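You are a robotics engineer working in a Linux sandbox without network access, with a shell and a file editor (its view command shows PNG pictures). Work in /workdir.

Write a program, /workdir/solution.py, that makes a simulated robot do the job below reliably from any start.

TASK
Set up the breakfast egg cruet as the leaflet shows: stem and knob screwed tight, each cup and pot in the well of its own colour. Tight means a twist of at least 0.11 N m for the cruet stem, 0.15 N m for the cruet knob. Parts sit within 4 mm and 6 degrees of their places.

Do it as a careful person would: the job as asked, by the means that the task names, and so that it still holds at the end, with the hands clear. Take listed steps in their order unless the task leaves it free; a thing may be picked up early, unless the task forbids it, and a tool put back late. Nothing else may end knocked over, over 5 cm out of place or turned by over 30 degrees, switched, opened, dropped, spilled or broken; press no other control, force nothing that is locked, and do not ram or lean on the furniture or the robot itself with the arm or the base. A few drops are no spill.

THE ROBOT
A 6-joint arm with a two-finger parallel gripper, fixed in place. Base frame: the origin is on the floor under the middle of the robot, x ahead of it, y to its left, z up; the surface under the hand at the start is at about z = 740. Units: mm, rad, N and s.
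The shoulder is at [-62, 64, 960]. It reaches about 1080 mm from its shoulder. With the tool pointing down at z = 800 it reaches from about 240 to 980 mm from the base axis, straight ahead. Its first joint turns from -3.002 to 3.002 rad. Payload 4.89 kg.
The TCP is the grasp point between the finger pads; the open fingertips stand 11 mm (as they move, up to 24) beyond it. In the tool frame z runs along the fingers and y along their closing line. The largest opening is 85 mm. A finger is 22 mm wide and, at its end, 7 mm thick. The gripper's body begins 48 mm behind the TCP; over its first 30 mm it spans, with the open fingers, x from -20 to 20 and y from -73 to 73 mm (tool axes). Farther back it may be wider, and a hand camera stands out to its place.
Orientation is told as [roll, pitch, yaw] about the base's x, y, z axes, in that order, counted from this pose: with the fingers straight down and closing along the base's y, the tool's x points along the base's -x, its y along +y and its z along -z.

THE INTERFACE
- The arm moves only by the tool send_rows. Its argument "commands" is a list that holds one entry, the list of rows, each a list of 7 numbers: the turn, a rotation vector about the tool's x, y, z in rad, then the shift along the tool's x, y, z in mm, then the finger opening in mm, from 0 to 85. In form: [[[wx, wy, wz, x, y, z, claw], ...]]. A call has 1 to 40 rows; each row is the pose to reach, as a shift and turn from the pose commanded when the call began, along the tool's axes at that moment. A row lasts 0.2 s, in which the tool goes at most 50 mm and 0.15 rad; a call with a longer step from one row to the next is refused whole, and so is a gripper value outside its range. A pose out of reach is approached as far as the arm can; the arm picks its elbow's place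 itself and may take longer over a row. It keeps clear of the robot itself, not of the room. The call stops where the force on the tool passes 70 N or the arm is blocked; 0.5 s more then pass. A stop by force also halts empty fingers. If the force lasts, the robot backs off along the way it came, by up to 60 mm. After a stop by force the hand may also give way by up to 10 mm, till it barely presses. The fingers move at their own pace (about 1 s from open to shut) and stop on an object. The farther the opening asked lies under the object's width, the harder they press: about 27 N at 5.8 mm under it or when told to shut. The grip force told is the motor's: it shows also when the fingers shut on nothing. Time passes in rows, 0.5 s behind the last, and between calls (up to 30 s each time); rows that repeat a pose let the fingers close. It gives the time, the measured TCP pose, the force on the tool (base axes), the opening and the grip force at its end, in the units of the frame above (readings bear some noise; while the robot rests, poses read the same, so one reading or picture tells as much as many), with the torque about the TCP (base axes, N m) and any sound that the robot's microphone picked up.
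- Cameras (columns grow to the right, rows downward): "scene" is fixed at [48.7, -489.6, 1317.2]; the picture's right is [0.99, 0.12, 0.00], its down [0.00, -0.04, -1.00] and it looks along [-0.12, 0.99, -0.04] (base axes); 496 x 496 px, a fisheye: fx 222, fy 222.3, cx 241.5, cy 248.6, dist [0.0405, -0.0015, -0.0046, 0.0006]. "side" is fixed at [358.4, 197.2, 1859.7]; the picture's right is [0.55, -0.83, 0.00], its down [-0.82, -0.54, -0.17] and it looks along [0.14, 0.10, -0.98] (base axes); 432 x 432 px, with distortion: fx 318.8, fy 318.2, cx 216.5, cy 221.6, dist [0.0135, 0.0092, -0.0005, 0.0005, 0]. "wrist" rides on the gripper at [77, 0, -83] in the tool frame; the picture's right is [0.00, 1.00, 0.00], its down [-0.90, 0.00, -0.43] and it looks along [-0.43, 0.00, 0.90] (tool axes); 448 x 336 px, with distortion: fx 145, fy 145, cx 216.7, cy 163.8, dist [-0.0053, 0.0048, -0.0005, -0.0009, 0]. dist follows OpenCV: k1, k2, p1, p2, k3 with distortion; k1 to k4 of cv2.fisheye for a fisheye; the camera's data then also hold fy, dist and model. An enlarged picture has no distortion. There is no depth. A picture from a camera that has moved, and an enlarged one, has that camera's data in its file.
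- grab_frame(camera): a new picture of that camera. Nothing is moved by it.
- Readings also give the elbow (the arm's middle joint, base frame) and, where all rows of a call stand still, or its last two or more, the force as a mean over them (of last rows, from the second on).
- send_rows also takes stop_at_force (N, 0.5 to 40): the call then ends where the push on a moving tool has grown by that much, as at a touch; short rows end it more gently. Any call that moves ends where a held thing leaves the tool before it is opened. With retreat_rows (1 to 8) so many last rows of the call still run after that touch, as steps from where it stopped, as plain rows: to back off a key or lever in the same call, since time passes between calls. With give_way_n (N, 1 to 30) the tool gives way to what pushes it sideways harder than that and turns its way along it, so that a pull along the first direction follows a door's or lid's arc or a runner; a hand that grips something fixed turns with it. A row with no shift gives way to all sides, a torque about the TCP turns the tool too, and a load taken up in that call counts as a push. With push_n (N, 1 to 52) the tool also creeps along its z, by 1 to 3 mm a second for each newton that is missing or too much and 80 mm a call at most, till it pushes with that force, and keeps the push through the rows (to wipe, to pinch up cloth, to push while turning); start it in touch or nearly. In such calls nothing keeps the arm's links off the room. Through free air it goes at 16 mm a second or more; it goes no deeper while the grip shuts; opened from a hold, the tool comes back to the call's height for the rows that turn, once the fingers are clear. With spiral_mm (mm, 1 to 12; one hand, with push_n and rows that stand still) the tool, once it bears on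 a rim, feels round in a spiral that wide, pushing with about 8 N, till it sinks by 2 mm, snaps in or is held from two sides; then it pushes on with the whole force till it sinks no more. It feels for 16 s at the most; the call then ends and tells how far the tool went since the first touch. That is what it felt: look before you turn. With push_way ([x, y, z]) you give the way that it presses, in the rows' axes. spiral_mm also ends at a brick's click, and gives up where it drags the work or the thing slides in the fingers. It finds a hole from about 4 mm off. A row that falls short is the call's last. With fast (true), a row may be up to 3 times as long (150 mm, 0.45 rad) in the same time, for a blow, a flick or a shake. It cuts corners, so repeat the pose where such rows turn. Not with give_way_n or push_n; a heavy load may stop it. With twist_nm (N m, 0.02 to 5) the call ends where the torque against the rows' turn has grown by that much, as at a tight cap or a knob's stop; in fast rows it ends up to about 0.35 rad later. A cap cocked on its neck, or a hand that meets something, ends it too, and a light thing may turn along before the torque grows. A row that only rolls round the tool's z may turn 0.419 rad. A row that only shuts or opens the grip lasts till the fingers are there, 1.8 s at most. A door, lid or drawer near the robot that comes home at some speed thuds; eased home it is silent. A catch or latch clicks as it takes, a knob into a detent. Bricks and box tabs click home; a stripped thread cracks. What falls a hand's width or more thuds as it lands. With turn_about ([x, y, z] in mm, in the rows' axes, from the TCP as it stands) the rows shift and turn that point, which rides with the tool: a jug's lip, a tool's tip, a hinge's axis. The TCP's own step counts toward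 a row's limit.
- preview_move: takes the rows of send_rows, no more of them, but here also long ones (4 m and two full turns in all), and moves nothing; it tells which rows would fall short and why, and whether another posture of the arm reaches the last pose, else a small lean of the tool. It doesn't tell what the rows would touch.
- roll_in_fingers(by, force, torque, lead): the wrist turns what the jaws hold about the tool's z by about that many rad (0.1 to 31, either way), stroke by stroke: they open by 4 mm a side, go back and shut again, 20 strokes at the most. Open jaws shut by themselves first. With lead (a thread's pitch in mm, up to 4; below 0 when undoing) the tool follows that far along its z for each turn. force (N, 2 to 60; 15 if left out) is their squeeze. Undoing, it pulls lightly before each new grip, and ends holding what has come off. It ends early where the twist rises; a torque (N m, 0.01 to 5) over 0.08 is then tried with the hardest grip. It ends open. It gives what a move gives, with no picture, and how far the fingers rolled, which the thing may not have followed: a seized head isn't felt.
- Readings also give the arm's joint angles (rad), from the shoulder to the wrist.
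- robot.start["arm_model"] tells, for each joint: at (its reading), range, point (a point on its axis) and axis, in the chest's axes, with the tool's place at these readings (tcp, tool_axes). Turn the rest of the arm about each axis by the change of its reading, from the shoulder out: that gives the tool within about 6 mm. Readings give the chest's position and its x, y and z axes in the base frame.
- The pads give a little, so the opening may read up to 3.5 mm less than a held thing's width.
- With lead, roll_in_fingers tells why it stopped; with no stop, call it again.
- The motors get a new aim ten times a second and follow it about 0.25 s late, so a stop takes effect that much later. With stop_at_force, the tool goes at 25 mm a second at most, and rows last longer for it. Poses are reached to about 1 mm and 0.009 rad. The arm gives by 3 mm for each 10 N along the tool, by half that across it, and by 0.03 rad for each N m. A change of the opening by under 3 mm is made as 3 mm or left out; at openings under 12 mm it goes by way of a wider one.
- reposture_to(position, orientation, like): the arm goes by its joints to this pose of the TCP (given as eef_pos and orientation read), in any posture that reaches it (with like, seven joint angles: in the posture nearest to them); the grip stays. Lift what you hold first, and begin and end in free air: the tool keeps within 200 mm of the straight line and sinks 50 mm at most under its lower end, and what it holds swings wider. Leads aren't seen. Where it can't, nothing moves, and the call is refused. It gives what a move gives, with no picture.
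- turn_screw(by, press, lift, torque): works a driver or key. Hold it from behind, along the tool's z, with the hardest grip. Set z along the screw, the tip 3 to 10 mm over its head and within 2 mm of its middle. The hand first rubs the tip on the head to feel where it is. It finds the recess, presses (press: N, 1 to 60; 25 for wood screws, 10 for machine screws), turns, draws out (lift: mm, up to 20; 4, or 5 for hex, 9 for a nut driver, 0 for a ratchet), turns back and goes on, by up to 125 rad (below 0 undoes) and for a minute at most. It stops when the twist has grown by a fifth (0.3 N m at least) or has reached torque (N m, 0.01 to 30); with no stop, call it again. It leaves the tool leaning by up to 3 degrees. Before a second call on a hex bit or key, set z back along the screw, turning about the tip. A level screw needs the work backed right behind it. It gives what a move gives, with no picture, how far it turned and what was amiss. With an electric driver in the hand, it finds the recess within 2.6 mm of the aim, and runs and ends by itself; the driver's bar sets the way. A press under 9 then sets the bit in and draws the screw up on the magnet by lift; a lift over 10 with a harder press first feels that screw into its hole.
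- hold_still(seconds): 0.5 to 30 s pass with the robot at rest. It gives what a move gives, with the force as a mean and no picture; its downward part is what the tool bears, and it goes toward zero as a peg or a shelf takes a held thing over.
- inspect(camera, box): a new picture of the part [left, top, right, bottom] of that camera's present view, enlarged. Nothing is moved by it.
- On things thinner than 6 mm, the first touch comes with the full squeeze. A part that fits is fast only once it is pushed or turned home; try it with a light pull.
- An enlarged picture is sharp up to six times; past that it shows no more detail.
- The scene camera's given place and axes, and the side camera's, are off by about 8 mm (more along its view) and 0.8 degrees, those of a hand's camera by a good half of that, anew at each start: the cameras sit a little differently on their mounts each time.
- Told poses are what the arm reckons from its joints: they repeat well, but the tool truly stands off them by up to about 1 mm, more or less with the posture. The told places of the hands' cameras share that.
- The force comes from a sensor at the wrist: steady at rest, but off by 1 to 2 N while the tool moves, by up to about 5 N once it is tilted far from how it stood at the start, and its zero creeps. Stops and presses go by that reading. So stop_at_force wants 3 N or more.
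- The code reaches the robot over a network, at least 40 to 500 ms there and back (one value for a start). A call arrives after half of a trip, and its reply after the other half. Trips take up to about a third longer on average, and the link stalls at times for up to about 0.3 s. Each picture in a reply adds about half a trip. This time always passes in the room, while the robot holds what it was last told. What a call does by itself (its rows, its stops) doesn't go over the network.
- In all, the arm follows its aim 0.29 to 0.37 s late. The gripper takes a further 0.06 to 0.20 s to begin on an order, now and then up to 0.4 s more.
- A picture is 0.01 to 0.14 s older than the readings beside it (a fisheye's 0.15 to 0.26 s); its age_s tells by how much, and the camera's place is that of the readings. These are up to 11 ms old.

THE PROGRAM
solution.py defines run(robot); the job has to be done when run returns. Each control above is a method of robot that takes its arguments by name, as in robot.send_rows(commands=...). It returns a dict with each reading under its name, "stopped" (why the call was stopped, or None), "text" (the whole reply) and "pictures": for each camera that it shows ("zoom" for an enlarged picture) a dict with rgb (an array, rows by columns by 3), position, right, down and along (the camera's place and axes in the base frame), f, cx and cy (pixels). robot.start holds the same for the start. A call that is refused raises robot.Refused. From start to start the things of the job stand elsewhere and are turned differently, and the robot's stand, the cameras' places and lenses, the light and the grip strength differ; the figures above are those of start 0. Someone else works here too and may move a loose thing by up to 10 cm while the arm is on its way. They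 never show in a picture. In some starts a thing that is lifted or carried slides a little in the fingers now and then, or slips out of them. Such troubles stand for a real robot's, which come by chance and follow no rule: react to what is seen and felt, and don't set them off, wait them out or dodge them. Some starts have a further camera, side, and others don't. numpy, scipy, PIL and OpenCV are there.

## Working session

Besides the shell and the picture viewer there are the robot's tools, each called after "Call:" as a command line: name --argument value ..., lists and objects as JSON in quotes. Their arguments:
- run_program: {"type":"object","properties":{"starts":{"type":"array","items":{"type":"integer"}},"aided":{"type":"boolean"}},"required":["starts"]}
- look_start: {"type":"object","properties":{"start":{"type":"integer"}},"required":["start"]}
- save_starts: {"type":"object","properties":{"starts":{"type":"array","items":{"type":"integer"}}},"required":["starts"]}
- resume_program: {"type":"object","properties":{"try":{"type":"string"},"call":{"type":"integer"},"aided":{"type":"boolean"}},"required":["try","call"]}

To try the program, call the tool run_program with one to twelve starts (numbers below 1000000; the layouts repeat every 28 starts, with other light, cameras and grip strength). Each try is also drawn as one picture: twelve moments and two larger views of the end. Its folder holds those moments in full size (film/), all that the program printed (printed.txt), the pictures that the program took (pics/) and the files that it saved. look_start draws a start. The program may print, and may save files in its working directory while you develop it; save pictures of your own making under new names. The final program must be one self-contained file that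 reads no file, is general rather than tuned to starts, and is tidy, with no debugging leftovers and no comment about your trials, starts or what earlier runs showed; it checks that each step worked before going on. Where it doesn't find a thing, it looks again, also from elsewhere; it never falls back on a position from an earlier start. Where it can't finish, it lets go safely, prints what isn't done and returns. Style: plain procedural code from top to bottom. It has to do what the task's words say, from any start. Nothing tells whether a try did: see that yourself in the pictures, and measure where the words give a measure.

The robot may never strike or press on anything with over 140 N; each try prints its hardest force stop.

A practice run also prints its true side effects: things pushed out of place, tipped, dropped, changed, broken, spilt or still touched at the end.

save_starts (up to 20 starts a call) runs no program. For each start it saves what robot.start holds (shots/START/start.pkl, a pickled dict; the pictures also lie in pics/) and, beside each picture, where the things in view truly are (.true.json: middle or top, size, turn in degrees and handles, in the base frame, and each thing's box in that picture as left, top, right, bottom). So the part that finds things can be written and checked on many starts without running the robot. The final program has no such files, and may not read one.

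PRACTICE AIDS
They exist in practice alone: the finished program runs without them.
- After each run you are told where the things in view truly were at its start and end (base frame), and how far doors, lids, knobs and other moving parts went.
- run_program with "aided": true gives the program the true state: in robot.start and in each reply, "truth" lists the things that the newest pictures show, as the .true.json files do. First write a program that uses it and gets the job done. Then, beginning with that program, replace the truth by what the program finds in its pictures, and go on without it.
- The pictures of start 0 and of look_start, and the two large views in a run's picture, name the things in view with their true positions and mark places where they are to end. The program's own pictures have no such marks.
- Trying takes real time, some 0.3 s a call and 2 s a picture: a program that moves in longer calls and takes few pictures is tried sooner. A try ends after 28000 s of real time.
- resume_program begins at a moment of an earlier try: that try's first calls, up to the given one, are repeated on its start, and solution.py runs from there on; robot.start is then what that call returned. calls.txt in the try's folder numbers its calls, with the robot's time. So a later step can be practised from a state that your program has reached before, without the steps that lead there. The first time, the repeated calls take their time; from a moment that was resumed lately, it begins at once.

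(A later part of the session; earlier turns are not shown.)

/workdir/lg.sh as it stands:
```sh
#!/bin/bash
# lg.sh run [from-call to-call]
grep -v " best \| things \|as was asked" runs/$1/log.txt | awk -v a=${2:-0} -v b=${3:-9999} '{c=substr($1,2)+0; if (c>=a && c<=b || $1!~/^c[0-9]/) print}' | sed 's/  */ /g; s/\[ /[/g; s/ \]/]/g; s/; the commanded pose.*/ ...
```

Call:
run_program --starts '[84,88,94,96,97,99,102,103,108,109,110,111]' --aided true

```text
start 84: the program ran to its end; ended at 1260 s after 541 calls; force stops 0; side effects: none; picture: runs/023_start84/film.png
truly, at the start (base frame, mm): cruet base middle [450.0, 327.0, 755.0], turned -53.0 degrees; spoon ring middle [890.0, 212.0, 750.0], turned 164.0 degrees; red egg cup middle [243.0, 508.0, 763.0], turned 47.0 degrees; boiled egg middle [734.0, -16.0, 768.0], turned 37.0 degrees; egg spoon middle [373.0, 724.0, 812.0], turned -68.0 degrees; yellow egg cup middle [288.0, 794.0, 763.0], turned 148.0 degrees; boiled egg middle [671.0, 343.0, 768.0], turned -127.0 degrees; egg spoon middle [393.0, 674.0, 812.0], turned -68.0 degrees; green egg cup middle [294.0, 597.0, 763.0], turned 51.0 degrees; boiled egg middle [574.0, 124.0, 768.0], turned -102.0 degrees; egg spoon middle [413.0, 624.0, 812.0], turned -68.0 degrees; blue egg cup middle [614.0, 424.0, 763.0], turned -117.0 degrees; boiled egg middle [852.0, 46.0, 768.0], turned 40.0 degrees; egg spoon middle [434.0, 574.0, 812.0], turned -68.0 degrees; salt pot middle [156.0, 474.0, 770.0], turned 99.0 degrees; pepper pot middle [527.0, 780.0, 770.0], turned -124.0 degrees
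truly, at the end (base frame, mm): cruet base middle [450.0, 327.0, 755.0], turned -54.0 degrees; spoon ring middle [450.0, 327.0, 858.0], turned -143.0 degrees; red egg cup middle [375.0, 344.0, 773.0], turned 1.0 degrees; boiled egg middle [375.0, 343.0, 804.0], turned 53.0 degrees; egg spoon middle [429.0, 354.0, 844.0], turned -144.0 degrees; yellow egg cup middle [444.0, 250.0, 773.0], turned 150.0 degrees; boiled egg middle [524.0, 309.0, 804.0], turned 14.0 degrees; egg spoon middle [494.0, 217.0, 764.0], turned 5.0 degrees; green egg cup middle [456.0, 402.0, 773.0], turned -84.0 degrees; boiled egg middle [443.0, 250.0, 804.0], turned -36.0 degrees; egg spoon middle [477.0, 347.0, 844.0], turned 126.0 degrees; blue egg cup middle [525.0, 310.0, 773.0], turned -2.0 degrees; boiled egg middle [457.0, 403.0, 804.0], turned -30.0 degrees; egg spoon middle [471.0, 300.0, 844.0], turned 37.0 degrees; salt pot middle [381.0, 421.0, 780.0], turned 99.0 degrees; pepper pot middle [519.0, 233.0, 780.0], turned -169.0 degrees
Trouble with the spoon: the hand has no room there.
Trouble with the spoon: the hand has no room there.
Trouble with the spoon: the hand has no room there.
Not done: spoon.

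start 88: the program ran to its end; ended at 1203 s after 475 calls; force stops 0; side effects: none; picture: runs/023_start88/film.png
truly, at the start (base frame, mm): cruet base middle [504.0, 276.0, 755.0], turned -143.0 degrees; spoon ring middle [881.0, 246.0, 750.0], turned 56.0 degrees; red egg cup middle [321.0, 454.0, 763.0], turned -93.0 degrees; boiled egg middle [844.0, 153.0, 768.0], turned 132.0 degrees; egg spoon middle [336.0, 735.0, 812.0], turned -56.0 degrees; yellow egg cup middle [201.0, 523.0, 763.0], turned 57.0 degrees; boiled egg middle [520.0, 86.0, 768.0], turned 149.0 degrees; egg spoon middle [366.0, 690.0, 812.0], turned -56.0 degrees; green egg cup middle [427.0, 434.0, 763.0], turned -37.0 degrees; boiled egg middle [867.0, 27.0, 768.0], turned 33.0 degrees; egg spoon middle [397.0, 646.0, 812.0], turned -56.0 degrees; blue egg cup middle [112.0, 550.0, 763.0], turned 139.0 degrees; boiled egg middle [939.0, 147.0, 768.0], turned 139.0 degrees; egg spoon middle [427.0, 601.0, 812.0], turned -56.0 degrees; salt pot middle [549.0, 784.0, 770.0], turned 30.0 degrees; pepper pot middle [135.0, 412.0, 770.0], turned -142.0 degrees
truly, at the end (base frame, mm): cruet base middle [504.0, 275.0, 755.0], turned -144.0 degrees; spoon ring middle [504.0, 276.0, 858.0], turned 129.0 degrees; red egg cup middle [520.0, 349.0, 773.0], turned 139.0 degrees; boiled egg middle [579.0, 270.0, 804.0], turned -69.0 degrees; egg spoon middle [530.0, 296.0, 844.0], turned 126.0 degrees; yellow egg cup middle [428.0, 281.0, 773.0], turned 9.0 degrees; boiled egg middle [487.0, 202.0, 804.0], turned -135.0 degrees; egg spoon middle [482.0, 302.0, 844.0], turned -144.0 degrees; green egg cup middle [579.0, 270.0, 773.0], turned 83.0 degrees; boiled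 egg middle [520.0, 349.0, 804.0], turned -77.0 degrees; egg spoon middle [476.0, 254.0, 844.0], turned -53.0 degrees; blue egg cup middle [486.0, 201.0, 773.0], turned 124.0 degrees; boiled egg middle [428.0, 282.0, 804.0], turned 149.0 degrees; egg spoon middle [525.0, 249.0, 844.0], turned 37.0 degrees; salt pot middle [596.0, 344.0, 780.0], turned -14.0 degrees; pepper pot middle [410.0, 207.0, 780.0], turned 166.0 degrees
The cruet is set up.

start 94: the program ran to its end; ended at 1194 s after 550 calls; force stops 0; side effects: ec knob on the floor; picture: runs/023_start94/film.png
truly, at the start (base frame, mm): cruet base middle [699.0, 366.0, 755.0], turned -44.0 degrees; spoon ring middle [1083.0, 296.0, 750.0], turned 26.0 degrees; red egg cup middle [765.0, 505.0, 763.0], turned -138.0 degrees; boiled egg middle [712.0, 79.0, 768.0], turned -168.0 degrees; egg spoon middle [461.0, 695.0, 812.0], turned -30.0 degrees; yellow egg cup middle [521.0, 276.0, 763.0], turned 20.0 degrees; boiled egg middle [1075.0, 101.0, 768.0], turned -162.0 degrees; egg spoon middle [508.0, 668.0, 812.0], turned -30.0 degrees; green egg cup middle [690.0, 571.0, 763.0], turned -112.0 degrees; boiled egg middle [778.0, 6.0, 768.0], turned 89.0 degrees; egg spoon middle [555.0, 641.0, 812.0], turned -30.0 degrees; blue egg cup middle [380.0, 730.0, 763.0], turned -118.0 degrees; boiled egg middle [856.0, 395.0, 768.0], turned -144.0 degrees; egg spoon middle [601.0, 614.0, 812.0], turned -30.0 degrees; salt pot middle [612.0, 711.0, 770.0], turned -104.0 degrees; pepper pot middle [420.0, 461.0, 770.0], turned -14.0 degrees
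truly, at the end (base frame, mm): cruet base middle [692.0, 366.0, 755.0], turned -45.0 degrees; spoon ring middle [692.0, 367.0, 858.0], turned 43.0 degrees; red egg cup middle [616.0, 372.0, 773.0], turned -153.0 degrees; boiled egg middle [686.0, 441.0, 804.0], turned -89.0 degrees; egg spoon middle [668.0, 392.0, 844.0], turned -136.0 degrees; yellow egg cup middle [698.0, 291.0, 773.0], turned 81.0 degrees; boiled egg middle [616.0, 371.0, 804.0], turned -152.0 degrees; egg spoon middle [717.0, 390.0, 844.0], turned 135.0 degrees; green egg cup middle [686.0, 442.0, 773.0], turned 158.0 degrees; boiled egg middle [698.0, 291.0, 804.0], turned 173.0 degrees; egg spoon middle [667.0, 343.0, 844.0], turned -45.0 degrees; blue egg cup middle [768.0, 362.0, 773.0], turned 25.0 degrees; boiled egg middle [768.0, 362.0, 804.0], turned -145.0 degrees; egg spoon middle [715.0, 342.0, 844.0], turned 45.0 degrees; salt pot middle [610.0, 448.0, 780.0], turned -88.0 degrees; pepper pot middle [774.0, 285.0, 780.0], turned -36.0 degrees
Trouble with the knob: the hand has no room there.
Trouble with the knob: the hand has no room there.
Trouble with the knob: the hand has no room there.
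Not done: knob.

start 96: the program ran to its end; ended at 1484 s after 539 calls; force stops 0; side effects: none; picture: runs/023_start96/film.png
truly, at the start (base frame, mm): cruet base middle [564.0, 313.0, 755.0], turned 47.0 degrees; spoon ring middle [748.0, 261.0, 750.0], turned 153.0 degrees; red egg cup middle [375.0, 330.0, 763.0], turned 64.0 degrees; boiled egg middle [1004.0, 161.0, 768.0], turned -49.0 degrees; egg spoon middle [450.0, 623.0, 812.0], turned -47.0 degrees; yellow egg cup middle [377.0, 476.0, 763.0], turned 74.0 degrees; boiled egg middle [616.0, 98.0, 768.0], turned -84.0 degrees; egg spoon middle [487.0, 584.0, 812.0], turned -47.0 degrees; green egg cup middle [309.0, 392.0, 763.0], turned -37.0 degrees; boiled egg middle [891.0, -11.0, 768.0], turned 25.0 degrees; egg spoon middle [524.0, 544.0, 812.0], turned -47.0 degrees; blue egg cup middle [437.0, 404.0, 763.0], turned 98.0 degrees; boiled egg middle [909.0, 154.0, 768.0], turned 46.0 degrees; egg spoon middle [561.0, 505.0, 812.0], turned -47.0 degrees; salt pot middle [242.0, 499.0, 770.0], turned -67.0 degrees; pepper pot middle [322.0, 642.0, 770.0], turned -112.0 degrees
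truly, at the end (base frame, mm): cruet base middle [566.0, 314.0, 755.0], turned 47.0 degrees; spoon ring middle [566.0, 314.0, 858.0], turned 147.0 degrees; red egg cup middle [564.0, 238.0, 773.0], turned 101.0 degrees; boiled egg middle [565.0, 237.0, 804.0], turned 157.0 degrees; egg spoon middle [584.0, 342.0, 844.0], turned 137.0 degrees; yellow egg cup middle [643.0, 323.0, 773.0], turned -168.0 degrees; boiled egg middle [491.0, 306.0, 804.0], turned -52.0 degrees; egg spoon middle [536.0, 332.0, 844.0], turned -132.0 degrees; green egg cup middle [491.0, 306.0, 773.0], turned -53.0 degrees; boiled egg middle [644.0, 324.0, 804.0], turned -154.0 degrees; egg spoon middle [593.0, 295.0, 844.0], turned 47.0 degrees; blue egg cup middle [570.0, 391.0, 773.0], turned 0.0 degrees; boiled egg middle [570.0, 391.0, 804.0], turned -31.0 degrees; egg spoon middle [547.0, 285.0, 844.0], turned -43.0 degrees; salt pot middle [487.0, 228.0, 780.0], turned -105.0 degrees; pepper pot middle [644.0, 399.0, 780.0], turned -149.0 degrees
The cruet is set up.

start 97: the program ran to its end; ended at 1110 s after 461 calls; force stops 0; side effects: none; picture: runs/023_start97/film.png
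truly, at the start (base frame, mm): cruet base middle [499.0, -47.0, 755.0], turned -63.0 degrees; spoon ring middle [730.0, -169.0, 750.0], turned -150.0 degrees; red egg cup middle [623.0, 280.0, 763.0], turned 162.0 degrees; boiled egg middle [663.0, -531.0, 768.0], turned 134.0 degrees; egg spoon middle [784.0, 246.0, 812.0], turned -93.0 degrees; yellow egg cup middle [376.0, 226.0, 763.0], turned 124.0 degrees; boiled egg middle [394.0, -457.0, 768.0], turned 80.0 degrees; egg spoon middle [781.0, 192.0, 812.0], turned -93.0 degrees; green egg cup middle [821.0, 401.0, 763.0], turned 69.0 degrees; boiled egg middle [736.0, -36.0, 768.0], turned -161.0 degrees; egg spoon middle [778.0, 138.0, 812.0], turned -93.0 degrees; blue egg cup middle [683.0, 145.0, 763.0], turned 0.0 degrees; boiled egg middle [795.0, -409.0, 768.0], turned 72.0 degrees; egg spoon middle [775.0, 85.0, 812.0], turned -93.0 degrees; salt pot middle [695.0, 309.0, 770.0], turned -172.0 degrees; pepper pot middle [524.0, 194.0, 770.0], turned 86.0 degrees
truly, at the end (base frame, mm): cruet base middle [498.0, -48.0, 755.0], turned -63.0 degrees; spoon ring middle [497.0, -47.0, 858.0], turned -154.0 degrees; red egg cup middle [428.0, -19.0, 773.0], turned 117.0 degrees; boiled egg middle [480.0, -122.0, 804.0], turned -112.0 degrees; egg spoon middle [528.0, -33.0, 844.0], turned 116.0 degrees; yellow egg cup middle [480.0, -122.0, 773.0], turned 161.0 degrees; boiled egg middle [428.0, -19.0, 804.0], turned 139.0 degrees; egg spoon middle [483.0, -16.0, 844.0], turned -153.0 degrees; green egg cup middle [517.0, 25.0, 773.0], turned -37.0 degrees; boiled egg middle [568.0, -77.0, 804.0], turned 27.0 degrees; egg spoon middle [467.0, -62.0, 844.0], turned -63.0 degrees; blue egg cup middle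 [568.0, -76.0, 773.0], turned -180.0 degrees; boiled egg middle [517.0, 26.0, 804.0], turned 18.0 degrees; egg spoon middle [513.0, -77.0, 844.0], turned 27.0 degrees; salt pot middle [445.0, 56.0, 780.0], turned 158.0 degrees; pepper pot middle [549.0, -151.0, 780.0], turned 48.0 degrees
The cruet is set up.

start 99: the program ran to its end; ended at 1329 s after 530 calls; force stops 0; side effects: none; picture: runs/023_start99/film.png
truly, at the start (base frame, mm): cruet base middle [518.0, 309.0, 755.0], turned -42.0 degrees; spoon ring middle [954.0, 105.0, 750.0], turned 45.0 degrees; red egg cup middle [333.0, 411.0, 763.0], turned -89.0 degrees; boiled egg middle [685.0, 474.0, 768.0], turned 174.0 degrees; egg spoon middle [323.0, 665.0, 812.0], turned -39.0 degrees; yellow egg cup middle [247.0, 517.0, 763.0], turned -68.0 degrees; boiled egg middle [701.0, 118.0, 768.0], turned -147.0 degrees; egg spoon middle [365.0, 631.0, 812.0], turned -39.0 degrees; green egg cup middle [522.0, 510.0, 763.0], turned 12.0 degrees; boiled egg middle [780.0, 347.0, 768.0], turned -75.0 degrees; egg spoon middle [407.0, 598.0, 812.0], turned -39.0 degrees; blue egg cup middle [242.0, 718.0, 763.0], turned 111.0 degrees; boiled egg middle [851.0, 280.0, 768.0], turned 74.0 degrees; egg spoon middle [449.0, 564.0, 812.0], turned -39.0 degrees; salt pot middle [110.0, 584.0, 770.0], turned -143.0 degrees; pepper pot middle [412.0, 788.0, 770.0], turned -18.0 degrees
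truly, at the end (base frame, mm): cruet base middle [518.0, 310.0, 755.0], turned -42.0 degrees; spoon ring middle [517.0, 310.0, 858.0], turned 50.0 degrees; red egg cup middle [441.0, 312.0, 773.0], turned -104.0 degrees; boiled egg middle [595.0, 309.0, 804.0], turned -60.0 degrees; egg spoon middle [492.0, 332.0, 844.0], turned -133.0 degrees; yellow egg cup middle [528.0, 234.0, 773.0], turned -46.0 degrees; boiled egg middle [441.0, 312.0, 804.0], turned -179.0 degrees; egg spoon middle [538.0, 336.0, 844.0], turned 139.0 degrees; green egg cup middle [509.0, 386.0, 773.0], turned -49.0 degrees; boiled egg middle [509.0, 386.0, 804.0], turned -154.0 degrees; egg spoon middle [496.0, 283.0, 844.0], turned -41.0 degrees; blue egg cup middle [595.0, 308.0, 773.0], turned 179.0 degrees; boiled egg middle [529.0, 233.0, 804.0], turned 150.0 degrees; egg spoon middle [543.0, 288.0, 844.0], turned 48.0 degrees; salt pot middle [432.0, 387.0, 780.0], turned 161.0 degrees; pepper pot middle [604.0, 232.0, 780.0], turned -70.0 degrees
The cruet is set up.

start 102: the program ran to its end; ended at 1225 s after 509 calls; force stops 0; side effects: none; picture: runs/023_start102/film.png
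truly, at the start (base frame, mm): cruet base middle [518.0, 458.0, 755.0], turned -146.0 degrees; spoon ring middle [945.0, 419.0, 750.0], turned -97.0 degrees; red egg cup middle [398.0, 750.0, 763.0], turned 135.0 degrees; boiled egg middle [756.0, 33.0, 768.0], turned -150.0 degrees; egg spoon middle [399.0, 889.0, 812.0], turned -46.0 degrees; yellow egg cup middle [680.0, 640.0, 763.0], turned -103.0 degrees; boiled egg middle [745.0, 544.0, 768.0], turned 21.0 degrees; egg spoon middle [437.0, 850.0, 812.0], turned -46.0 degrees; green egg cup middle [491.0, 672.0, 763.0], turned -157.0 degrees; boiled egg middle [831.0, 62.0, 768.0], turned -175.0 degrees; egg spoon middle [474.0, 811.0, 812.0], turned -46.0 degrees; blue egg cup middle [347.0, 531.0, 763.0], turned 58.0 degrees; boiled egg middle [647.0, 353.0, 768.0], turned -40.0 degrees; egg spoon middle [512.0, 772.0, 812.0], turned -46.0 degrees; salt pot middle [247.0, 489.0, 770.0], turned 80.0 degrees; pepper pot middle [243.0, 699.0, 770.0], turned 32.0 degrees
truly, at the end (base frame, mm): cruet base middle [517.0, 458.0, 755.0], turned -147.0 degrees; spoon ring middle [517.0, 457.0, 858.0], turned -56.0 degrees; red egg cup middle [538.0, 532.0, 773.0], turned -8.0 degrees; boiled egg middle [441.0, 468.0, 804.0], turned -134.0 degrees; egg spoon middle [537.0, 429.0, 844.0], turned 33.0 degrees; yellow egg cup middle [441.0, 468.0, 773.0], turned -126.0 degrees; boiled egg middle [594.0, 449.0, 804.0], turned 147.0 degrees; egg spoon middle [498.0, 486.0, 844.0], turned -147.0 degrees; green egg cup middle [594.0, 449.0, 773.0], turned -52.0 degrees; boiled egg middle [539.0, 532.0, 804.0], turned 105.0 degrees; egg spoon middle [544.0, 476.0, 844.0], turned 123.0 degrees; blue egg cup middle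 [497.0, 384.0, 773.0], turned 58.0 degrees; boiled egg middle [497.0, 384.0, 804.0], turned 27.0 degrees; egg spoon middle [489.0, 437.0, 844.0], turned -57.0 degrees; salt pot middle [614.0, 522.0, 780.0], turned 43.0 degrees; pepper pot middle [420.0, 395.0, 780.0], turned -5.0 degrees
The cruet is set up.

start 103: the program ran to its end; ended at 1300 s after 481 calls; force stops 0; side effects: none; picture: runs/023_start103/film.png
truly, at the start (base frame, mm): cruet base middle [627.0, 282.0, 755.0], turned -154.0 degrees; spoon ring middle [901.0, 244.0, 750.0], turned -26.0 degrees; red egg cup middle [393.0, 404.0, 763.0], turned 7.0 degrees; boiled egg middle [843.0, -170.0, 768.0], turned 60.0 degrees; egg spoon middle [498.0, 641.0, 812.0], turned -45.0 degrees; yellow egg cup middle [473.0, 755.0, 763.0], turned -162.0 degrees; boiled egg middle [688.0, 42.0, 768.0], turned -79.0 degrees; egg spoon middle [536.0, 602.0, 812.0], turned -45.0 degrees; green egg cup middle [256.0, 393.0, 763.0], turned 52.0 degrees; boiled egg middle [787.0, -34.0, 768.0], turned 17.0 degrees; egg spoon middle [574.0, 564.0, 812.0], turned -45.0 degrees; blue egg cup middle [253.0, 502.0, 763.0], turned 127.0 degrees; boiled egg middle [1013.0, 61.0, 768.0], turned -172.0 degrees; egg spoon middle [612.0, 526.0, 812.0], turned -45.0 degrees; salt pot middle [472.0, 442.0, 770.0], turned 9.0 degrees; pepper pot middle [595.0, 657.0, 770.0], turned 97.0 degrees
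truly, at the end (base frame, mm): cruet base middle [627.0, 282.0, 755.0], turned -154.0 degrees; spoon ring middle [627.0, 281.0, 858.0], turned 26.0 degrees; red egg cup middle [657.0, 352.0, 773.0], turned -121.0 degrees; boiled egg middle [658.0, 352.0, 804.0], turned -17.0 degrees; egg spoon middle [612.0, 313.0, 844.0], turned -154.0 degrees; yellow egg cup middle [554.0, 302.0, 773.0], turned 153.0 degrees; boiled egg middle [597.0, 211.0, 804.0], turned 8.0 degrees; egg spoon middle [658.0, 296.0, 844.0], turned 117.0 degrees; green egg cup middle [702.0, 263.0, 773.0], turned 149.0 degrees; boiled egg middle [554.0, 301.0, 804.0], turned 33.0 degrees; egg spoon middle [642.0, 251.0, 844.0], turned 27.0 degrees; blue egg cup middle [597.0, 211.0, 773.0], turned 120.0 degrees; boiled egg middle [702.0, 263.0, 804.0], turned -23.0 degrees; egg spoon middle [597.0, 266.0, 844.0], turned -63.0 degrees; salt pot middle [731.0, 332.0, 780.0], turned -21.0 degrees; pepper pot middle [522.0, 231.0, 780.0], turned 7.0 degrees
The cruet is set up.

start 108: the program ran to its end; ended at 1503 s after 584 calls; force stops 0; side effects: none; picture: runs/023_start108/film.png
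truly, at the start (base frame, mm): cruet base middle [583.0, 280.0, 755.0], turned 42.0 degrees; spoon ring middle [1005.0, 345.0, 750.0], turned 96.0 degrees; red egg cup middle [693.0, 508.0, 763.0], turned 92.0 degrees; boiled egg middle [819.0, 332.0, 768.0], turned 174.0 degrees; egg spoon middle [470.0, 681.0, 812.0], turned -34.0 degrees; yellow egg cup middle [386.0, 424.0, 763.0], turned -81.0 degrees; boiled egg middle [1019.0, 107.0, 768.0], turned -126.0 degrees; egg spoon middle [515.0, 651.0, 812.0], turned -34.0 degrees; green egg cup middle [425.0, 791.0, 763.0], turned -179.0 degrees; boiled egg middle [737.0, 230.0, 768.0], turned -83.0 degrees; egg spoon middle [560.0, 620.0, 812.0], turned -34.0 degrees; blue egg cup middle [539.0, 443.0, 763.0], turned 131.0 degrees; boiled egg middle [746.0, 431.0, 768.0], turned -99.0 degrees; egg spoon middle [605.0, 590.0, 812.0], turned -34.0 degrees; salt pot middle [377.0, 692.0, 770.0], turned 46.0 degrees; pepper pot middle [461.0, 538.0, 770.0], turned 134.0 degrees
truly, at the end (base frame, mm): cruet base middle [582.0, 281.0, 755.0], turned 42.0 degrees; spoon ring middle [581.0, 281.0, 858.0], turned 132.0 degrees; red egg cup middle [572.0, 205.0, 773.0], turned 123.0 degrees; boiled egg middle [505.0, 280.0, 804.0], turned 146.0 degrees; egg spoon middle [607.0, 304.0, 844.0], turned 132.0 degrees; yellow egg cup middle [659.0, 282.0, 773.0], turned 43.0 degrees; boiled egg middle [573.0, 203.0, 804.0], turned -76.0 degrees; egg spoon middle [557.0, 306.0, 844.0], turned -138.0 degrees; green egg cup middle [506.0, 280.0, 773.0], turned 136.0 degrees; boiled egg middle [660.0, 282.0, 804.0], turned 75.0 degrees; egg spoon middle [557.0, 258.0, 844.0], turned -48.0 degrees; blue egg cup middle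 [592.0, 357.0, 773.0], turned 26.0 degrees; boiled egg middle [593.0, 358.0, 804.0], turned 156.0 degrees; egg spoon middle [605.0, 256.0, 844.0], turned 42.0 degrees; salt pot middle [496.0, 205.0, 780.0], turned 16.0 degrees; pepper pot middle [669.0, 358.0, 780.0], turned 111.0 degrees
The cruet is set up.

start 109: the program ran to its end; ended at 1278 s after 483 calls; force stops 0; side effects: none; picture: runs/023_start109/film.png
truly, at the start (base frame, mm): cruet base middle [524.0, 282.0, 755.0], turned -134.0 degrees; spoon ring middle [1002.0, -77.0, 750.0], turned -74.0 degrees; red egg cup middle [561.0, 652.0, 763.0], turned -72.0 degrees; boiled egg middle [849.0, 203.0, 768.0], turned 129.0 degrees; egg spoon middle [427.0, 641.0, 812.0], turned -45.0 degrees; yellow egg cup middle [286.0, 582.0, 763.0], turned 26.0 degrees; boiled egg middle [688.0, 196.0, 768.0], turned -68.0 degrees; egg spoon middle [465.0, 602.0, 812.0], turned -45.0 degrees; green egg cup middle [403.0, 491.0, 763.0], turned 43.0 degrees; boiled egg middle [582.0, 121.0, 768.0], turned -2.0 degrees; egg spoon middle [503.0, 564.0, 812.0], turned -45.0 degrees; blue egg cup middle [310.0, 302.0, 763.0], turned 36.0 degrees; boiled egg middle [966.0, 118.0, 768.0], turned 11.0 degrees; egg spoon middle [542.0, 526.0, 812.0], turned -45.0 degrees; salt pot middle [368.0, 367.0, 770.0], turned -37.0 degrees; pepper pot middle [255.0, 514.0, 770.0], turned -135.0 degrees
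truly, at the end (base frame, mm): cruet base middle [524.0, 282.0, 755.0], turned -135.0 degrees; spoon ring middle [524.0, 281.0, 858.0], turned -43.0 degrees; red egg cup middle [528.0, 359.0, 773.0], turned -147.0 degrees; boiled egg middle [601.0, 289.0, 804.0], turned -66.0 degrees; egg spoon middle [546.0, 306.0, 844.0], turned 135.0 degrees; yellow egg cup middle [448.0, 277.0, 773.0], turned -12.0 degrees; boiled egg middle [519.0, 205.0, 804.0], turned -7.0 degrees; egg spoon middle [499.0, 306.0, 844.0], turned -135.0 degrees; green egg cup middle [600.0, 288.0, 773.0], turned 163.0 degrees; boiled egg middle [528.0, 360.0, 804.0], turned -78.0 degrees; egg spoon middle [501.0, 257.0, 844.0], turned -44.0 degrees; blue egg cup middle [519.0, 205.0, 773.0], turned 74.0 degrees; boiled egg middle [447.0, 277.0, 804.0], turned 35.0 degrees; egg spoon middle [548.0, 258.0, 844.0], turned 46.0 degrees; salt pot middle [605.0, 365.0, 780.0], turned -52.0 degrees; pepper pot middle [443.0, 199.0, 780.0], turned 180.0 degrees
The cruet is set up.

start 110: the program ran to its end; ended at 1258 s after 496 calls; force stops 0; side effects: none; picture: runs/023_start110/film.png
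truly, at the start (base frame, mm): cruet base middle [466.0, 216.0, 755.0], turned -141.0 degrees; spoon ring middle [829.0, 271.0, 750.0], turned -147.0 degrees; red egg cup middle [175.0, 340.0, 763.0], turned -53.0 degrees; boiled egg middle [649.0, 339.0, 768.0], turned 10.0 degrees; egg spoon middle [263.0, 722.0, 812.0], turned -44.0 degrees; yellow egg cup middle [437.0, 776.0, 763.0], turned 2.0 degrees; boiled egg middle [732.0, -15.0, 768.0], turned -151.0 degrees; egg spoon middle [302.0, 685.0, 812.0], turned -44.0 degrees; green egg cup middle [444.0, 474.0, 763.0], turned -89.0 degrees; boiled egg middle [907.0, 31.0, 768.0], turned -179.0 degrees; egg spoon middle [340.0, 647.0, 812.0], turned -44.0 degrees; blue egg cup middle [219.0, 633.0, 763.0], turned -33.0 degrees; boiled egg middle [577.0, 67.0, 768.0], turned 60.0 degrees; egg spoon middle [379.0, 610.0, 812.0], turned -44.0 degrees; salt pot middle [356.0, 434.0, 770.0], turned 69.0 degrees; pepper pot middle [614.0, 492.0, 770.0], turned -15.0 degrees
truly, at the end (base frame, mm): cruet base middle [467.0, 218.0, 755.0], turned -141.0 degrees; spoon ring middle [467.0, 219.0, 858.0], turned -141.0 degrees; red egg cup middle [480.0, 294.0, 773.0], turned 168.0 degrees; boiled egg middle [454.0, 142.0, 804.0], turned 54.0 degrees; egg spoon middle [493.0, 240.0, 844.0], turned 128.0 degrees; yellow egg cup middle [391.0, 221.0, 773.0], turned -36.0 degrees; boiled egg middle [545.0, 216.0, 804.0], turned 22.0 degrees; egg spoon middle [446.0, 246.0, 844.0], turned -142.0 degrees; green egg cup middle [545.0, 216.0, 773.0], turned 31.0 degrees; boiled egg middle [481.0, 294.0, 804.0], turned 107.0 degrees; egg spoon middle [441.0, 197.0, 844.0], turned -51.0 degrees; blue egg cup middle [454.0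, 143.0, 773.0], turned -40.0 degrees; boiled egg middle [391.0, 221.0, 804.0], turned 84.0 degrees; egg spoon middle [489.0, 193.0, 844.0], turned 39.0 degrees; salt pot middle [557.0, 290.0, 780.0], turned 47.0 degrees; pepper pot middle [376.0, 146.0, 780.0], turned -45.0 degrees
The cruet is set up.

start 111: the program ran to its end; ended at 1130 s after 488 calls; force stops 0; side effects: none; picture: runs/023_start111/film.png
truly, at the start (base frame, mm): cruet base middle [512.0, 326.0, 755.0], turned -148.0 degrees; spoon ring middle [873.0, 365.0, 750.0], turned -49.0 degrees; red egg cup middle [345.0, 496.0, 763.0], turned -12.0 degrees; boiled egg middle [932.0, 144.0, 768.0], turned 60.0 degrees; egg spoon middle [447.0, 744.0, 812.0], turned -40.0 degrees; yellow egg cup middle [297.0, 714.0, 763.0], turned -168.0 degrees; boiled egg middle [980.0, 314.0, 768.0], turned -36.0 degrees; egg spoon middle [488.0, 709.0, 812.0], turned -40.0 degrees; green egg cup middle [439.0, 538.0, 763.0], turned 91.0 degrees; boiled egg middle [960.0, 416.0, 768.0], turned 0.0 degrees; egg spoon middle [530.0, 675.0, 812.0], turned -40.0 degrees; blue egg cup middle [311.0, 848.0, 763.0], turned 50.0 degrees; boiled egg middle [755.0, 22.0, 768.0], turned 157.0 degrees; egg spoon middle [572.0, 640.0, 812.0], turned -40.0 degrees; salt pot middle [214.0, 659.0, 770.0], turned -71.0 degrees; pepper pot middle [381.0, 645.0, 770.0], turned 26.0 degrees
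truly, at the end (base frame, mm): cruet base middle [511.0, 326.0, 755.0], turned -148.0 degrees; spoon ring middle [510.0, 326.0, 858.0], turned -57.0 degrees; red egg cup middle [534.0, 400.0, 773.0], turned -140.0 degrees; boiled egg middle [436.0, 338.0, 804.0], turned 68.0 degrees; egg spoon middle [539.0, 344.0, 844.0], turned 122.0 degrees; yellow egg cup middle [436.0, 338.0, 773.0], turned 140.0 degrees; boiled egg middle [586.0, 314.0, 804.0], turned 104.0 degrees; egg spoon middle [491.0, 354.0, 844.0], turned -147.0 degrees; green egg cup middle [587.0, 314.0, 773.0], turned -164.0 degrees; boiled egg middle [533.0, 400.0, 804.0], turned -111.0 degrees; egg spoon middle [482.0, 307.0, 844.0], turned -57.0 degrees; blue egg cup middle [489.0, 253.0, 773.0], turned 35.0 degrees; boiled egg middle [489.0, 252.0, 804.0], turned -142.0 degrees; egg spoon middle [528.0, 297.0, 844.0], turned 33.0 degrees; salt pot middle [609.0, 387.0, 780.0], turned -123.0 degrees; pepper pot middle [412.0, 263.0, 780.0], turned -3.0 degrees
The cruet is set up.
```

```bash
cd /workdir && python3 score.py 023; grep -n "OFFSET\|spiral\|lowered stem\|lowered knob\|pulled\|LOST\|STUCK\|BAD\|touched\|SLID" runs/023*/log.txt | sed 's/runs.023_start//; s/.log.txt:[0-9]*//; s/  */ /g; s/stopped in row 2: //; s/; the commanded.*//' | cut -c1-150
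```

```text
023_start102 ok  ring1 1.0 t0 y1 | cup4 1.8 t0 | egg4 1.8 t0 | spoon4 2.5 t0 y0,0,0,0 | pot2 0.9 t0
023_start103 ok  ring1 1.0 t0 y0 | cup4 1.2 t0 | egg4 1.2 t0 | spoon4 1.2 t0 y0,1,1,1 | pot2 0.9 t0
023_start108 ok  ring1 1.0 t0 y0 | cup4 0.9 t0 | egg4 2.1 t0 | spoon4 2.3 t0 y0,0,0,0 | pot2 1.6 t0
023_start109 ok  ring1 1.0 t0 y2 | cup4 1.8 t0 | egg4 2.3 t0 | spoon4 2.0 t0 y0,0,1,1 | pot2 1.4 t0
023_start110 ok  ring1 1.0 t0 y0 | cup4 1.5 t0 | egg4 1.5 t0 | spoon4 1.6 t0 y-1,-1,0,0 | pot2 1.3 t0
023_start111 ok  ring1 1.0 t0 y1 | cup4 0.9 t0 | egg4 1.1 t0 | spoon4 2.2 t0 y0,1,1,1 | pot2 1.7 t0
023_start84 BAD ring1 0.0 t0 y1 | cup4 1.4 t0 | egg4 1.6 t0 | spoon4 117.4 t86 y0,-31,0,1 | pot2 0.8 t0
023_start88 ok  ring1 1.0 t0 y3 | cup4 1.9 t0 | egg4 1.9 t0 | spoon4 2.1 t0 y0,0,1,1 | pot2 2.0 t0
023_start94 ok  ring1 1.0 t0 y-2 | cup4 1.7 t0 | egg4 1.7 t0 | spoon4 2.0 t0 y-1,0,0,0 | pot2 1.0 t0
023_start96 BAD ring1 0.0 t0 y10 | cup4 1.2 t0 | egg4 2.5 t0 | spoon4 7.3 t0 y0,1,0,0 | pot2 1.2 t0
023_start97 ok  ring1 1.4 t0 y-1 | cup4 1.6 t0 | egg4 0.9 t0 | spoon4 1.8 t0 y-1,0,0,0 | pot2 1.7 t0
023_start99 ok  ring1 1.0 t0 y2 | cup4 0.6 t0 | egg4 1.7 t0 | spoon4 2.8 t0 y-1,1,1,0 | pot2 0.7 t0
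102:c57 t129 OFFSET [-0.17 2.13 0. ] 
102:c59 t135 lowered stem 11.94 [ 0.19 2.38 11.94 -0. 0. ] [-0.7 -0.3 0.3] 21.40 
102:c61 t141 spiral [-0.11 0.38 3.84 -0. 0.01] [0.4 0.7 0.6] it sank and bears again, or is held from two sides
102:c68 t158 pulled True [-1.1 0.7 -1.2] [ 0.6 1.2 0.1 -0. -0.01] 
102:c108 t328 BAD GRIP knob 0.00 None 
102:c149 t432 lowered knob 6.16 [-0.53 -0.56 6.16 0. 0. ] [-1.1 -0.3 0.7] 25.70 
102:c156 t448 pulled True [-0.8 -0.4 -0.5] [-0.2 -0.1 0. 0. 0. ] 
103:c56 t146 lowered stem 0.20 [-0.18 -0.28 0.2 0. 0. ] [0. 0.1 0.1] 22.10 
103:c72 t181 lowered stem 3.81 [-0.27 0.1 3.81 0. -0. ] [0.5 0.1 0.5] 22.10 
103:c79 t199 pulled True [ 0. 0.2 -0.1] [0. 0.1 0. 0. 0. ] 
103:c123 t391 OFFSET [1.68 0.41 0. ] 
103:c125 t397 lowered knob 11.12 [ 1.9 0.33 11.12 0. -0. ] [-0.2 0. 0.3] 25.90 
103:c127 t404 spiral [-0.8 0.43 6.12 0. -0. ] [-0.2 -0.3 0.5] it sank and bears again, or is held from two sides
103:c134 t422 pulled True [ 0.6 -0.2 -0.1] [0. 0. 0. 0. 0.] 
108:c55 t140 hold stem 21.60 0.79 [0. 0.1 0. ] 0.82 [-0. 0.1 2.2] SLID #3 
108:c56 t140 OFFSET [-1.5 0.81 0. ] 
108:c58 t148 lowered stem 1.79 [-1.29 0.53 1.79 -0. 0. ] [ 0.1 -0.5 0.2] 21.60 
108:c65 t166 pulled True [-0.9 0. 0.2] [ 1.7 1.4 0.1 0. -0.01] 
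108:c108 t344 LOST knob 0.00 [752.7 -12.9 940.5 -0.26 0. ] 
108:c142 t445 lowered knob 0.78 [-0.58 -0.29 0.78 -0. 0. ] [1.1 0.4 1.4] 25.20 
108:c159 t486 BAD GRIP knob 0.00 None 
108:c185 t549 lowered knob 9.57 [ 0.08 -0.22 9.57 -0. 0. ] [-0.2 0.1 0.2] 25.50 
108:c187 t557 spiral [-1.12 0.38 6.37 0. 0. ] [-0.3 -1.3 0.6] it sank and bears again, or is held from two sides
108:c194 t575 pulled True [-0.1 1.1 0.4] [ 0.1 0.2 0. -0. -0. ] 
108:c249 t837 hold yellow cup 49.60 0.38 [-0. 0. 0.] 0.39 [-0. -0. 3.2] SLID #44 | true-seen [ 1.1 -0.2 1.3] tilt 2 yaw 42.0
108:c444 t1260 LOST spoon 0.00 [470. 679.1 903. 2.56 0.21] 
109:c57 t142 OFFSET [ 1.04 -0.72 0. ] 
109:c59 t148 lowered stem 9.85 [ 1.1 -0.91 9.85 0. 0. ] [-0.9 0.6 -1. ] 22.10 
109:c61 t154 spiral [-1.5 -0.41 4.25 -0. -0. ] [-3.6 1.3 1.6] it sank and bears again, or is held from two sides
109:c68 t171 pulled True [ 0.6 -0.5 0.2] [ 0.5 -0.3 0. 0. -0. ] 
109:c113 t366 OFFSET [ 2.05 -0.58 0. ] 
109:c115 t372 lowered knob 11.11 [ 2.17 -0.26 11.11 0. 0. ] [-0.2 0.3 0.5] 25.50 
109:c117 t380 spiral [ 0.07 -0.36 6.21 0. 0.01] [-0.5 0.4 0. ] it sank and bears again, or is held from two sides
109:c124 t398 pulled True [ 0.4 0.4 -0.3] [ 0. 0. 0. 0. -0.] 
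109:c282 t884 hold egg 42.00 0.36 [ 0. -0.1 0. ] 0.71 [ 0. -0.1 2.1] SLID #52 | true-seen [0.1 0.1 2.4] tilt 0 yaw -68.0
110:c55 t128 OFFSET [-0.86 1.07 0. ] 
110:c57 t134 lowered stem 9.94 [-0.64 0.32 9.94 0. -0. ] [ 0. -1.4 0.2] 22.00 
110:c59 t139 spiral [-1.04 0.42 3.94 0. 0. ] [-0.6 -0.8 -0.2] it sank and bears again, or is held from two sides
110:c66 t156 pulled True [-0.1 -0.4 -0.9] [-0.1 0. 0. -0. 0. ] 
110:c80 t282 BAD GRIP ring 0.00 None 
110:c135 t413 OFFSET [1. 1.49 0. ] 
110:c137 t418 lowered knob 11.37 [ 1.17 1.56 11.37 -0. -0. ] [-0.1 -0.6 0.4] 25.60 
110:c139 t426 spiral [ 0.87 1.16 6.17 -0. -0. ] [0.3 0. 0.1] it sank and bears again, or is held from two sides
110:c146 t443 pulled True [ 0.4 -0.7 -0.4] [ 0. 0. 0. -0. 0.] 
111:c55 t121 OFFSET [-0.4 -1.68 0. ] 
111:c58 t128 lowered stem 11.05 [ 0.06 -1.1 11.05 -0. 0. ] [ 1.4 -1.2 -0.7] 21.40 
111:c60 t132 spiral [-0.34 -0.4 4.15 -0. 0. ] [ 1.3 -0.7 -0.3] it sank and bears again, or is held from two sides
111:c67 t147 pulled True [ 0.4 -0.7 0.3] [-0.1 0. 0. 0. 0. ] 
111:c110 t319 OFFSET [0.32 2.22 0. ] 
111:c112 t324 lowered knob 11.14 [ 0.86 2.23 11.14 0. 0. ] [ 0.2 -1.2 1. ] 25.40 
111:c114 t330 spiral [-0.44 -0.97 6.04 0. 0.01] [ 0.5 -1.5 1.5] it sank and bears again, or is held from two sides
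111:c121 t346 pulled True [ 0.7 -4.4 0.2] [-0.2 1. -0.3 0. -0. ] 
84:c55 t125 OFFSET [0.15 2.14 0. ] 
84:c57 t130 lowered stem 10.67 [ 0.07 1.65 10.67 -0. -0. ] [-0.2 -1.4 0.1] 21.40 
84:c59 t135 spiral [ 0.57 0.25 4.07 0. -0. ] [0.3 0.3 0.3] it sank and bears again, or is held from two sides
84:c66 t152 pulled True [0. 0.2 0.1] [-0.1 0. 0. 0. -0. ] 
84:c108 t328 OFFSET [1.45 1.64 0. ] 
84:c110 t334 lowered knob 10.38 [ 1.56 1.8 10.38 0. 0. ] [ 0.3 -0.1 0.2] 26.10 
84:c112 t342 spiral [-0.24 1. 5.88 -0. 0. ] [ 0.3 -1.5 0.6] it sank and bears again, or is held from two sides
84:c119 t358 pulled True [0.1 0.1 0.3] [-0.1 0. 0. 0. -0. ] 
84:c143 t565 hold red cup 49.50 0.26 [-0. 0.1 0. ] 0.63 [ 0. -0.1 4. ] SLID #16 | true-seen [ 1. 0.6 -0.3] tilt 1 yaw 1.0
84:c206 t689 hold blue cup 49.50 0.26 [0. 0. 0.] 0.48 [0. 0. 4.6] SLID #31 | true-seen [-0. 0.9 1.1] tilt 1 yaw -3.0
84:c358 t1002 LOST spoon 1.70 [ 420.8 306.3 1004.8 2.2 0.21] 
84:c380 t1078 STUCK spoon the hand has no room there 
84:c429 t1104 STUCK spoon the hand has no room there 
84:c429 t1104 STUCK spoon the hand has no room there 
88:c56 t128 OFFSET [-1.9 -1.25 0. ] 
88:c60 t136 lowered stem 9.81 [-0.9 -0.62 9.81 -0. 0. ] [ 0.2 0.5 -0.7] 21.70 
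88:c62 t156 spiral [ 0.4 -1.62 4.21 0.01 0.01] [-3.7 1.8 2.5] None 
88:c68 t172 pulled True [ 0.3 0.2 -0.6] [-0.4 0.2 0. 0. 0. ] 
88:c110 t349 OFFSET [1.29 0.47 0. ] 
88:c114 t357 lowered knob 12.93 [ 2.17 0.53 12.93 -0. 0.01] [0.1 0.5 0. ] 25.10 
88:c116 t365 spiral [ 1.77 -0.27 8.63 0. 0.01] [-1.4 0.8 -0.1] it sank and bears again, or is held from two sides
88:c123 t382 pulled True [ 1. -0.5 -0.9] [-0.1 0.1 0. 0. 0. ] 
88:c364 t1058 hold spoon 5.30 0.65 [0.2 0.8 0. ] 0.77 [0.2 0.9 3.3] SLID #69 | true-seen [ 0.5 -0.4 0.8] tilt 1 yaw -143.0
94:c60 t136 lowered stem 0.24 [ 0.8 1.19 0.24 -0. -0. ] [0.3 0.4 0.2] 21.70 
94:c76 t164 lowered stem 9.50 [-0.1 0.13 9.5 0. -0. ] [ 0.2 -0.2 -1. ] 21.70 
94:c78 t183 spiral [-4.6 0.03 3.7 -0.02 -0.01] [4.3 5.1 2.7] None 
94:c84 t199 pulled True [-0.3 0.1 -0.1] [-0.7 -0.5 0. -0.01 0. ] 
94:c157 t439 LOST knob 0.00 [625.7 207.8 939.7 1.17 -0. ] 
94:c195 t555 STUCK knob the hand has no room there 
94:c209 t579 STUCK knob the hand has no room there 
94:c209 t579 STUCK knob the hand has no room there 
94:c414 t994 hold spoon 5.30 0.69 [-0.1 1.4 0. ] 0.80 [-0.1 1.5 3.3] SLID #86 | true-seen [ 0.9 -0.2 0.9] tilt 1 yaw -134.0
96:c55 t144 hold stem 22.00 0.73 [ 0. -0.3 0. ] 0.76 [ 0. -0.4 2.1] SLID #3 
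96:c56 t144 OFFSET [1.85 0.61 0. ] 
96:c60 t154 lowered stem 10.01 [ 2.27 0.58 10.01 -0. 0. ] [0.3 0. 0.1] 22.00 
96:c62 t160 spiral [ 1.37 1.38 1.71 -0. -0. ] [ 0.5 -0.1 0.4] it sank and bears again, or is held from two sides
96:c69 t178 pulled True [-0.1 0.1 -0.2] [0. 0. 0. 0. 0.] 
96:c99 t342 LOST ring 0.00 [566.9 313.8 942.1 -0.35 0. ] 
96:c120 t393 OFFSET [-0.05 1.44 0. ] 
96:c122 t400 lowered knob 10.45 [ 0.18 1.16 10.45 -0. -0. ] [ 0.4 0.1 -0.5] 25.60 
96:c124 t409 spiral [-0.72 -0.24 5.95 -0. 0. ] [-0.1 0.6 -0.1] it sank and bears again, or is held from two sides
96:c131 t427 pulled True [ 0.5 1.1 -0.8] [ 0.1 0. -0.1 -0. 0. ] 
96:c330 t1030 LOST egg 36.70 [963.8 154.9 866.6 0. 0.21] 
96:c347 t1076 LOST egg 36.40 [999.7 165.4 802.7 0.09 0.21] 
96:c400 t1244 hold spoon 5.00 0.61 [-0.1 1.2 0. ] 0.63 [-0.4 1.1 3.2] SLID #80 | true-seen [-0.3 -1.3 -0. ] tilt 0 yaw 137.0
97:c54 t122 OFFSET [-0.76 -1.58 0. ] 
97:c56 t127 lowered stem 10.04 [-0.93 -0.8 10.04 0. -0. ] [ 1.6 0.3 -1.4] 21.60 
97:c58 t132 spiral [-0.83 -0.4 4.24 0. -0.01] [-0.1 -0.5 0.2] it sank and bears again, or is held from two sides
97:c65 t149 pulled True [-0.5 0. -0.6] [-0.3 0.1 0. -0. -0. ] 
97:c107 t322 OFFSET [ 0.47 -1.43 0. ] 
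97:c109 t327 lowered knob 9.62 [ 0.47 -0.88 9.62 0. 0. ] [-0.4 0.2 -0.1] 24.80 
97:c111 t335 spiral [-0.43 -0.58 6.12 0. 0. ] [ 0.4 0.2 -0.3] it sank and bears again, or is held from two sides
97:c118 t351 pulled True [ 0.1 -0.2 -0.7] [0. 0. 0.1 0. 0. ] 
99:c54 t125 LOST stem 5.70 [883.6 182.9 854.3 0. -0. ] 
99:c83 t200 lowered stem 4.22 [ 0.24 -0.22 4.22 0. 0. ] [ 0.3 -0.5 1. ] 21.20 
99:c90 t217 pulled True [-0.2 -0.9 -0.4] [-0.1 0. 0. 0. -0. ] 
99:c135 t403 OFFSET [ 2.43 -0.19 0. ] 
99:c139 t411 lowered knob 10.94 [ 2.13 -0.11 10.94 -0. 0. ] [ 0.1 -0.4 0.3] 25.20 
99:c141 t418 spiral [ 0.43 -0.31 6.14 0. 0. ] [-1.2 -1.3 -0.1] it sank and bears again, or is held from two sides
99:c148 t435 pulled True [ 0.9 -0.5 -0.2] [0.2 0.1 0. 0. 0. ] 
99:c248 t792 BAD GRIP white pot 0.00 None 
```

```bash
cd /workdir && python3 t25.py 023; f(){ ./lg.sh $1 $2 $3 | grep -v "close2\|close3\|board <" | cut -c1-190; echo; }; f 023_start94 150 212; f 023_start96 92 112; f 023_start96 322 372; f 023_start99 48 80
```

```text
08 108 knob NATURAL gap 0.00 at [753. -13. 940.] -> None | c195 t637 rolled knob [582.   281.1  902.2   -2.29  -0.01] [ 0.3 -0.5 
08 444 spoon NATURAL gap 0.00 at [470. 679. 903.] -> ([470.0, 681.0, 897.0], 0, -34.0) | c464 t1308 seated spoon
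84 358 spoon NATURAL gap 1.70 at [ 421.  306. 1005.] -> ([494.0, 217.0, 764.0], 86, 5.0) | c380 t1078 STUCK spoon the hand has no room there
94 157 knob NATURAL gap 0.00 at [626. 208. 940.] -> None | c195 t555 STUCK knob the hand has no room there
96 99 ring NATURAL gap 0.00 at [567. 314. 942.] -> ([566.0, 313.0, 858.0], 0, 147.0) | None
96 330 egg NATURAL gap 36.70 at [964. 155. 867.] -> ([999.0, 165.0, 768.0], 0, -33.0) | c390 t1198 seated egg
96 347 egg NATURAL gap 36.40 at [1000.  165.  803.] -> ([938.0, 95.0, 768.0], 0, 54.0) | c390 t1198 seated egg
99 54 stem NATURAL gap 5.70 at [884. 183. 854.] -> None | c91 t283 rolled stem [517.5  309.8  848.2   -2.2   -0.01] [ 0.1 -0.8 -
c150 t424 confirm knob <knob [680.7 160.4 740.2] yaw 0.0 s 0.83> [0.25 0.42 0.16] [0.27 -0.01 -0.03] #19 
c153 t431 closed knob 25.80 [-0.05 0.12 0.11 0 0] [0.9 1 0.3] False 
c154 t431 taken knob <knob [680.6 160.9 740.2] yaw 0.0 s 0.68> [0.11 0.41 0] #20 
c156 t438 !! send_rows heard: thud, thud, thud stopped in row 20: the held thing left the tool
c157 t439 !! send_rows heard: thud 
c157 t439 LOST knob 0.00 [625.7 207.8 939.7 1.17 0] 
c165 t455 close knob <knob [656.6 239 752.8] yaw 145.2 s 0.16> 93.32 #21 
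c172 t477 wide knob [625.33 207.87 740] (0.03, array([773., 285., 760])) (-0.0, array([528., 278., 772])) (0.0, array([703., 78., 772])) #24 
c179 t501 wide knob [691.39 86.47 740] (0.06, array([826., 198., 770])) (0.02, array([828., 207., 755])) (0.0, array([826., 198., 771])) #25 
c187 t527 wide knob [691.39 366.47 740] (0.49, array([614., 447., 762])) (0.48, array([607., 451., 748])) (0.47, array([605., 451., 748])) #26 
c195 t555 close knob <knob [594.4 439.9 749.6] yaw 119.3 s 0.53> 85.60 #27 
c195 t555 STUCK knob the hand has no room there 
c209 t579 reviewed stem <stem [691.1 366.9 758.2] yaw 135.3 s 0.53> [0.14 0.09 0.25] 0.16 #33 
c209 t579 reviewed ring <ring [690.5 366.4 847.8] yaw 135.3 s 0.48> [-0.47 -0.43 -0.19] 0.66 #34 | [1.6 -0.4 0.2] tilt 0 yaw 44.0
c209 t579 STUCK knob the hand has no room there 
c209 t579 STUCK knob the hand has no room there 
c212 t588 confirm red cup <cup [763.2 505.7 739.7] yaw 0.0 s 0.62> [-0.36 -0.12 -0.34] [-0.31 0.72 -0.16] #35 | [1.8 -0.7 0.3] tilt 0 yaw -138.0

c96 t336 lowered ring 6.79 [0.55 -0.08 6.79 0.01 0] [0.2 0.8 0.1] 23.80 
c98 t340 !! send_rows stopped in row 7: the held thing left the tool
c99 t342 LOST ring 0.00 [566.9 313.8 942.1 -0.35 0] 
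c107 t363 reviewed ring <ring [566.2 313.8 848.5] yaw 47.3 s 0.64> [-0.11 -0.6 0.48] 1.11 #9 | [-0.4 -0.9 -0.5] tilt 0 yaw 147.0
c110 t370 confirm knob <knob [927.8 71.6 740.2] yaw 0.0 s 0.84> [-0.21 0.59 0.15] [0.3 0.06 -0.07] #10 

c323 t1016 confirm egg <egg [1004.2 161.5 740.1] yaw 0.0 s 0.93> [-0.49 0.52 0.11] [0.18 0.28 -0.32] #60 | [-0.2 -0.5 0.2] tilt 0 yaw -49.0
c326 t1024 closed egg 41.80 [0.12 0.64 -0.09 0 0] [1.1 0.8 0.5] False 
c327 t1024 taken egg <egg [1004.3 162.1 740.1] yaw 0.0 s 0.97> [-0.08 0.07 0] #61 | [-0.3 -0.1 0.2] tilt 1 yaw -49.0
c329 t1028 !! send_rows stopped in row 5: the held thing left the tool
c330 t1030 LOST egg 36.70 [963.8 154.9 866.6 0 0.21] 
c338 t1052 close egg <egg [999.8 165.6 739.3] yaw -69.5 s 0.97> 1.00 #62 | [-1 -0.2 1.1] tilt 0 yaw -33.0
c341 t1064 confirm egg <egg [999.6 165.7 740.1] yaw -69.5 s 0.88> [-0.29 0.42 0.12] [0.19 0.28 -0.32] #65 | [-0.6 -0.7 0.2] tilt 0 yaw -33.0
c344 t1072 closed egg 42.10 [-0.33 -0.43 0.19 0 0] [1.3 0.8 0.2] False 
c345 t1072 taken egg <egg [999.7 165.4 740.1] yaw -69.5 s 0.95> [-0.01 0.08 0] #66 | [-0.7 -0.4 0.2] tilt 0 yaw -33.0
c346 t1075 !! send_rows stopped in row 6: the held thing left the tool
c347 t1076 LOST egg 36.40 [999.7 165.4 802.7 0.09 0.21] 
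c356 t1099 close egg <egg [950.1 128.4 772.8] yaw -21.1 s 0.42> 89.57 #67 | [-2.2 -7.6 -5] tilt 0 yaw 54.0
c363 t1122 wide egg [999.67 165.53 740] (0.96, array([939., 95., 767])) (0.58, array([937., 100., 762])) (0.57, array([940., 101., 762])) #70 | [-1 0.1 0.8] tilt 0 yaw 54.0
c371 t1152 close egg <egg [938.7 95 739.6] yaw 90.0 s 0.97> 0.45 #71 | [-0.9 -0.1 0.7] tilt 0 yaw 54.0

c51 t122 closed stem 22.10 [0.32 -0.48 0.47 0 0] [0.1 -0.7 0.1] False 
c52 t122 taken stem <stem [883.2 183.3 739.9] yaw 0.0 s 0.63> [-0.18 0.08 0] #2 
c53 t124 !! send_rows stopped in row 6: the held thing left the tool
c54 t125 LOST stem 5.70 [883.6 182.9 854.3 0 0] 
c68 t164 close stem <stem [831.8 85.7 739.5] yaw -110.5 s 0.72> 0.22 #3 
c70 t173 confirm stem <stem [831.7 85.8 739.9] yaw -110.5 s 0.70> [0.09 0.29 -0.08] [-0.08 -0.03 -0.04] #6 
c75 t182 closed stem 21.20 [0.02 -0.1 -0.43 0 0.01] [-0.4 -0.3 -0.2] False 
c76 t182 taken stem <stem [831.8 85.6 739.9] yaw -110.5 s 0.66> [-0.09 0.02 0] #7 
c80 t194 hold stem 21.20 0.87 [0 -0.3 0] 0.80 [0 -0.3 0.2] #8 
```

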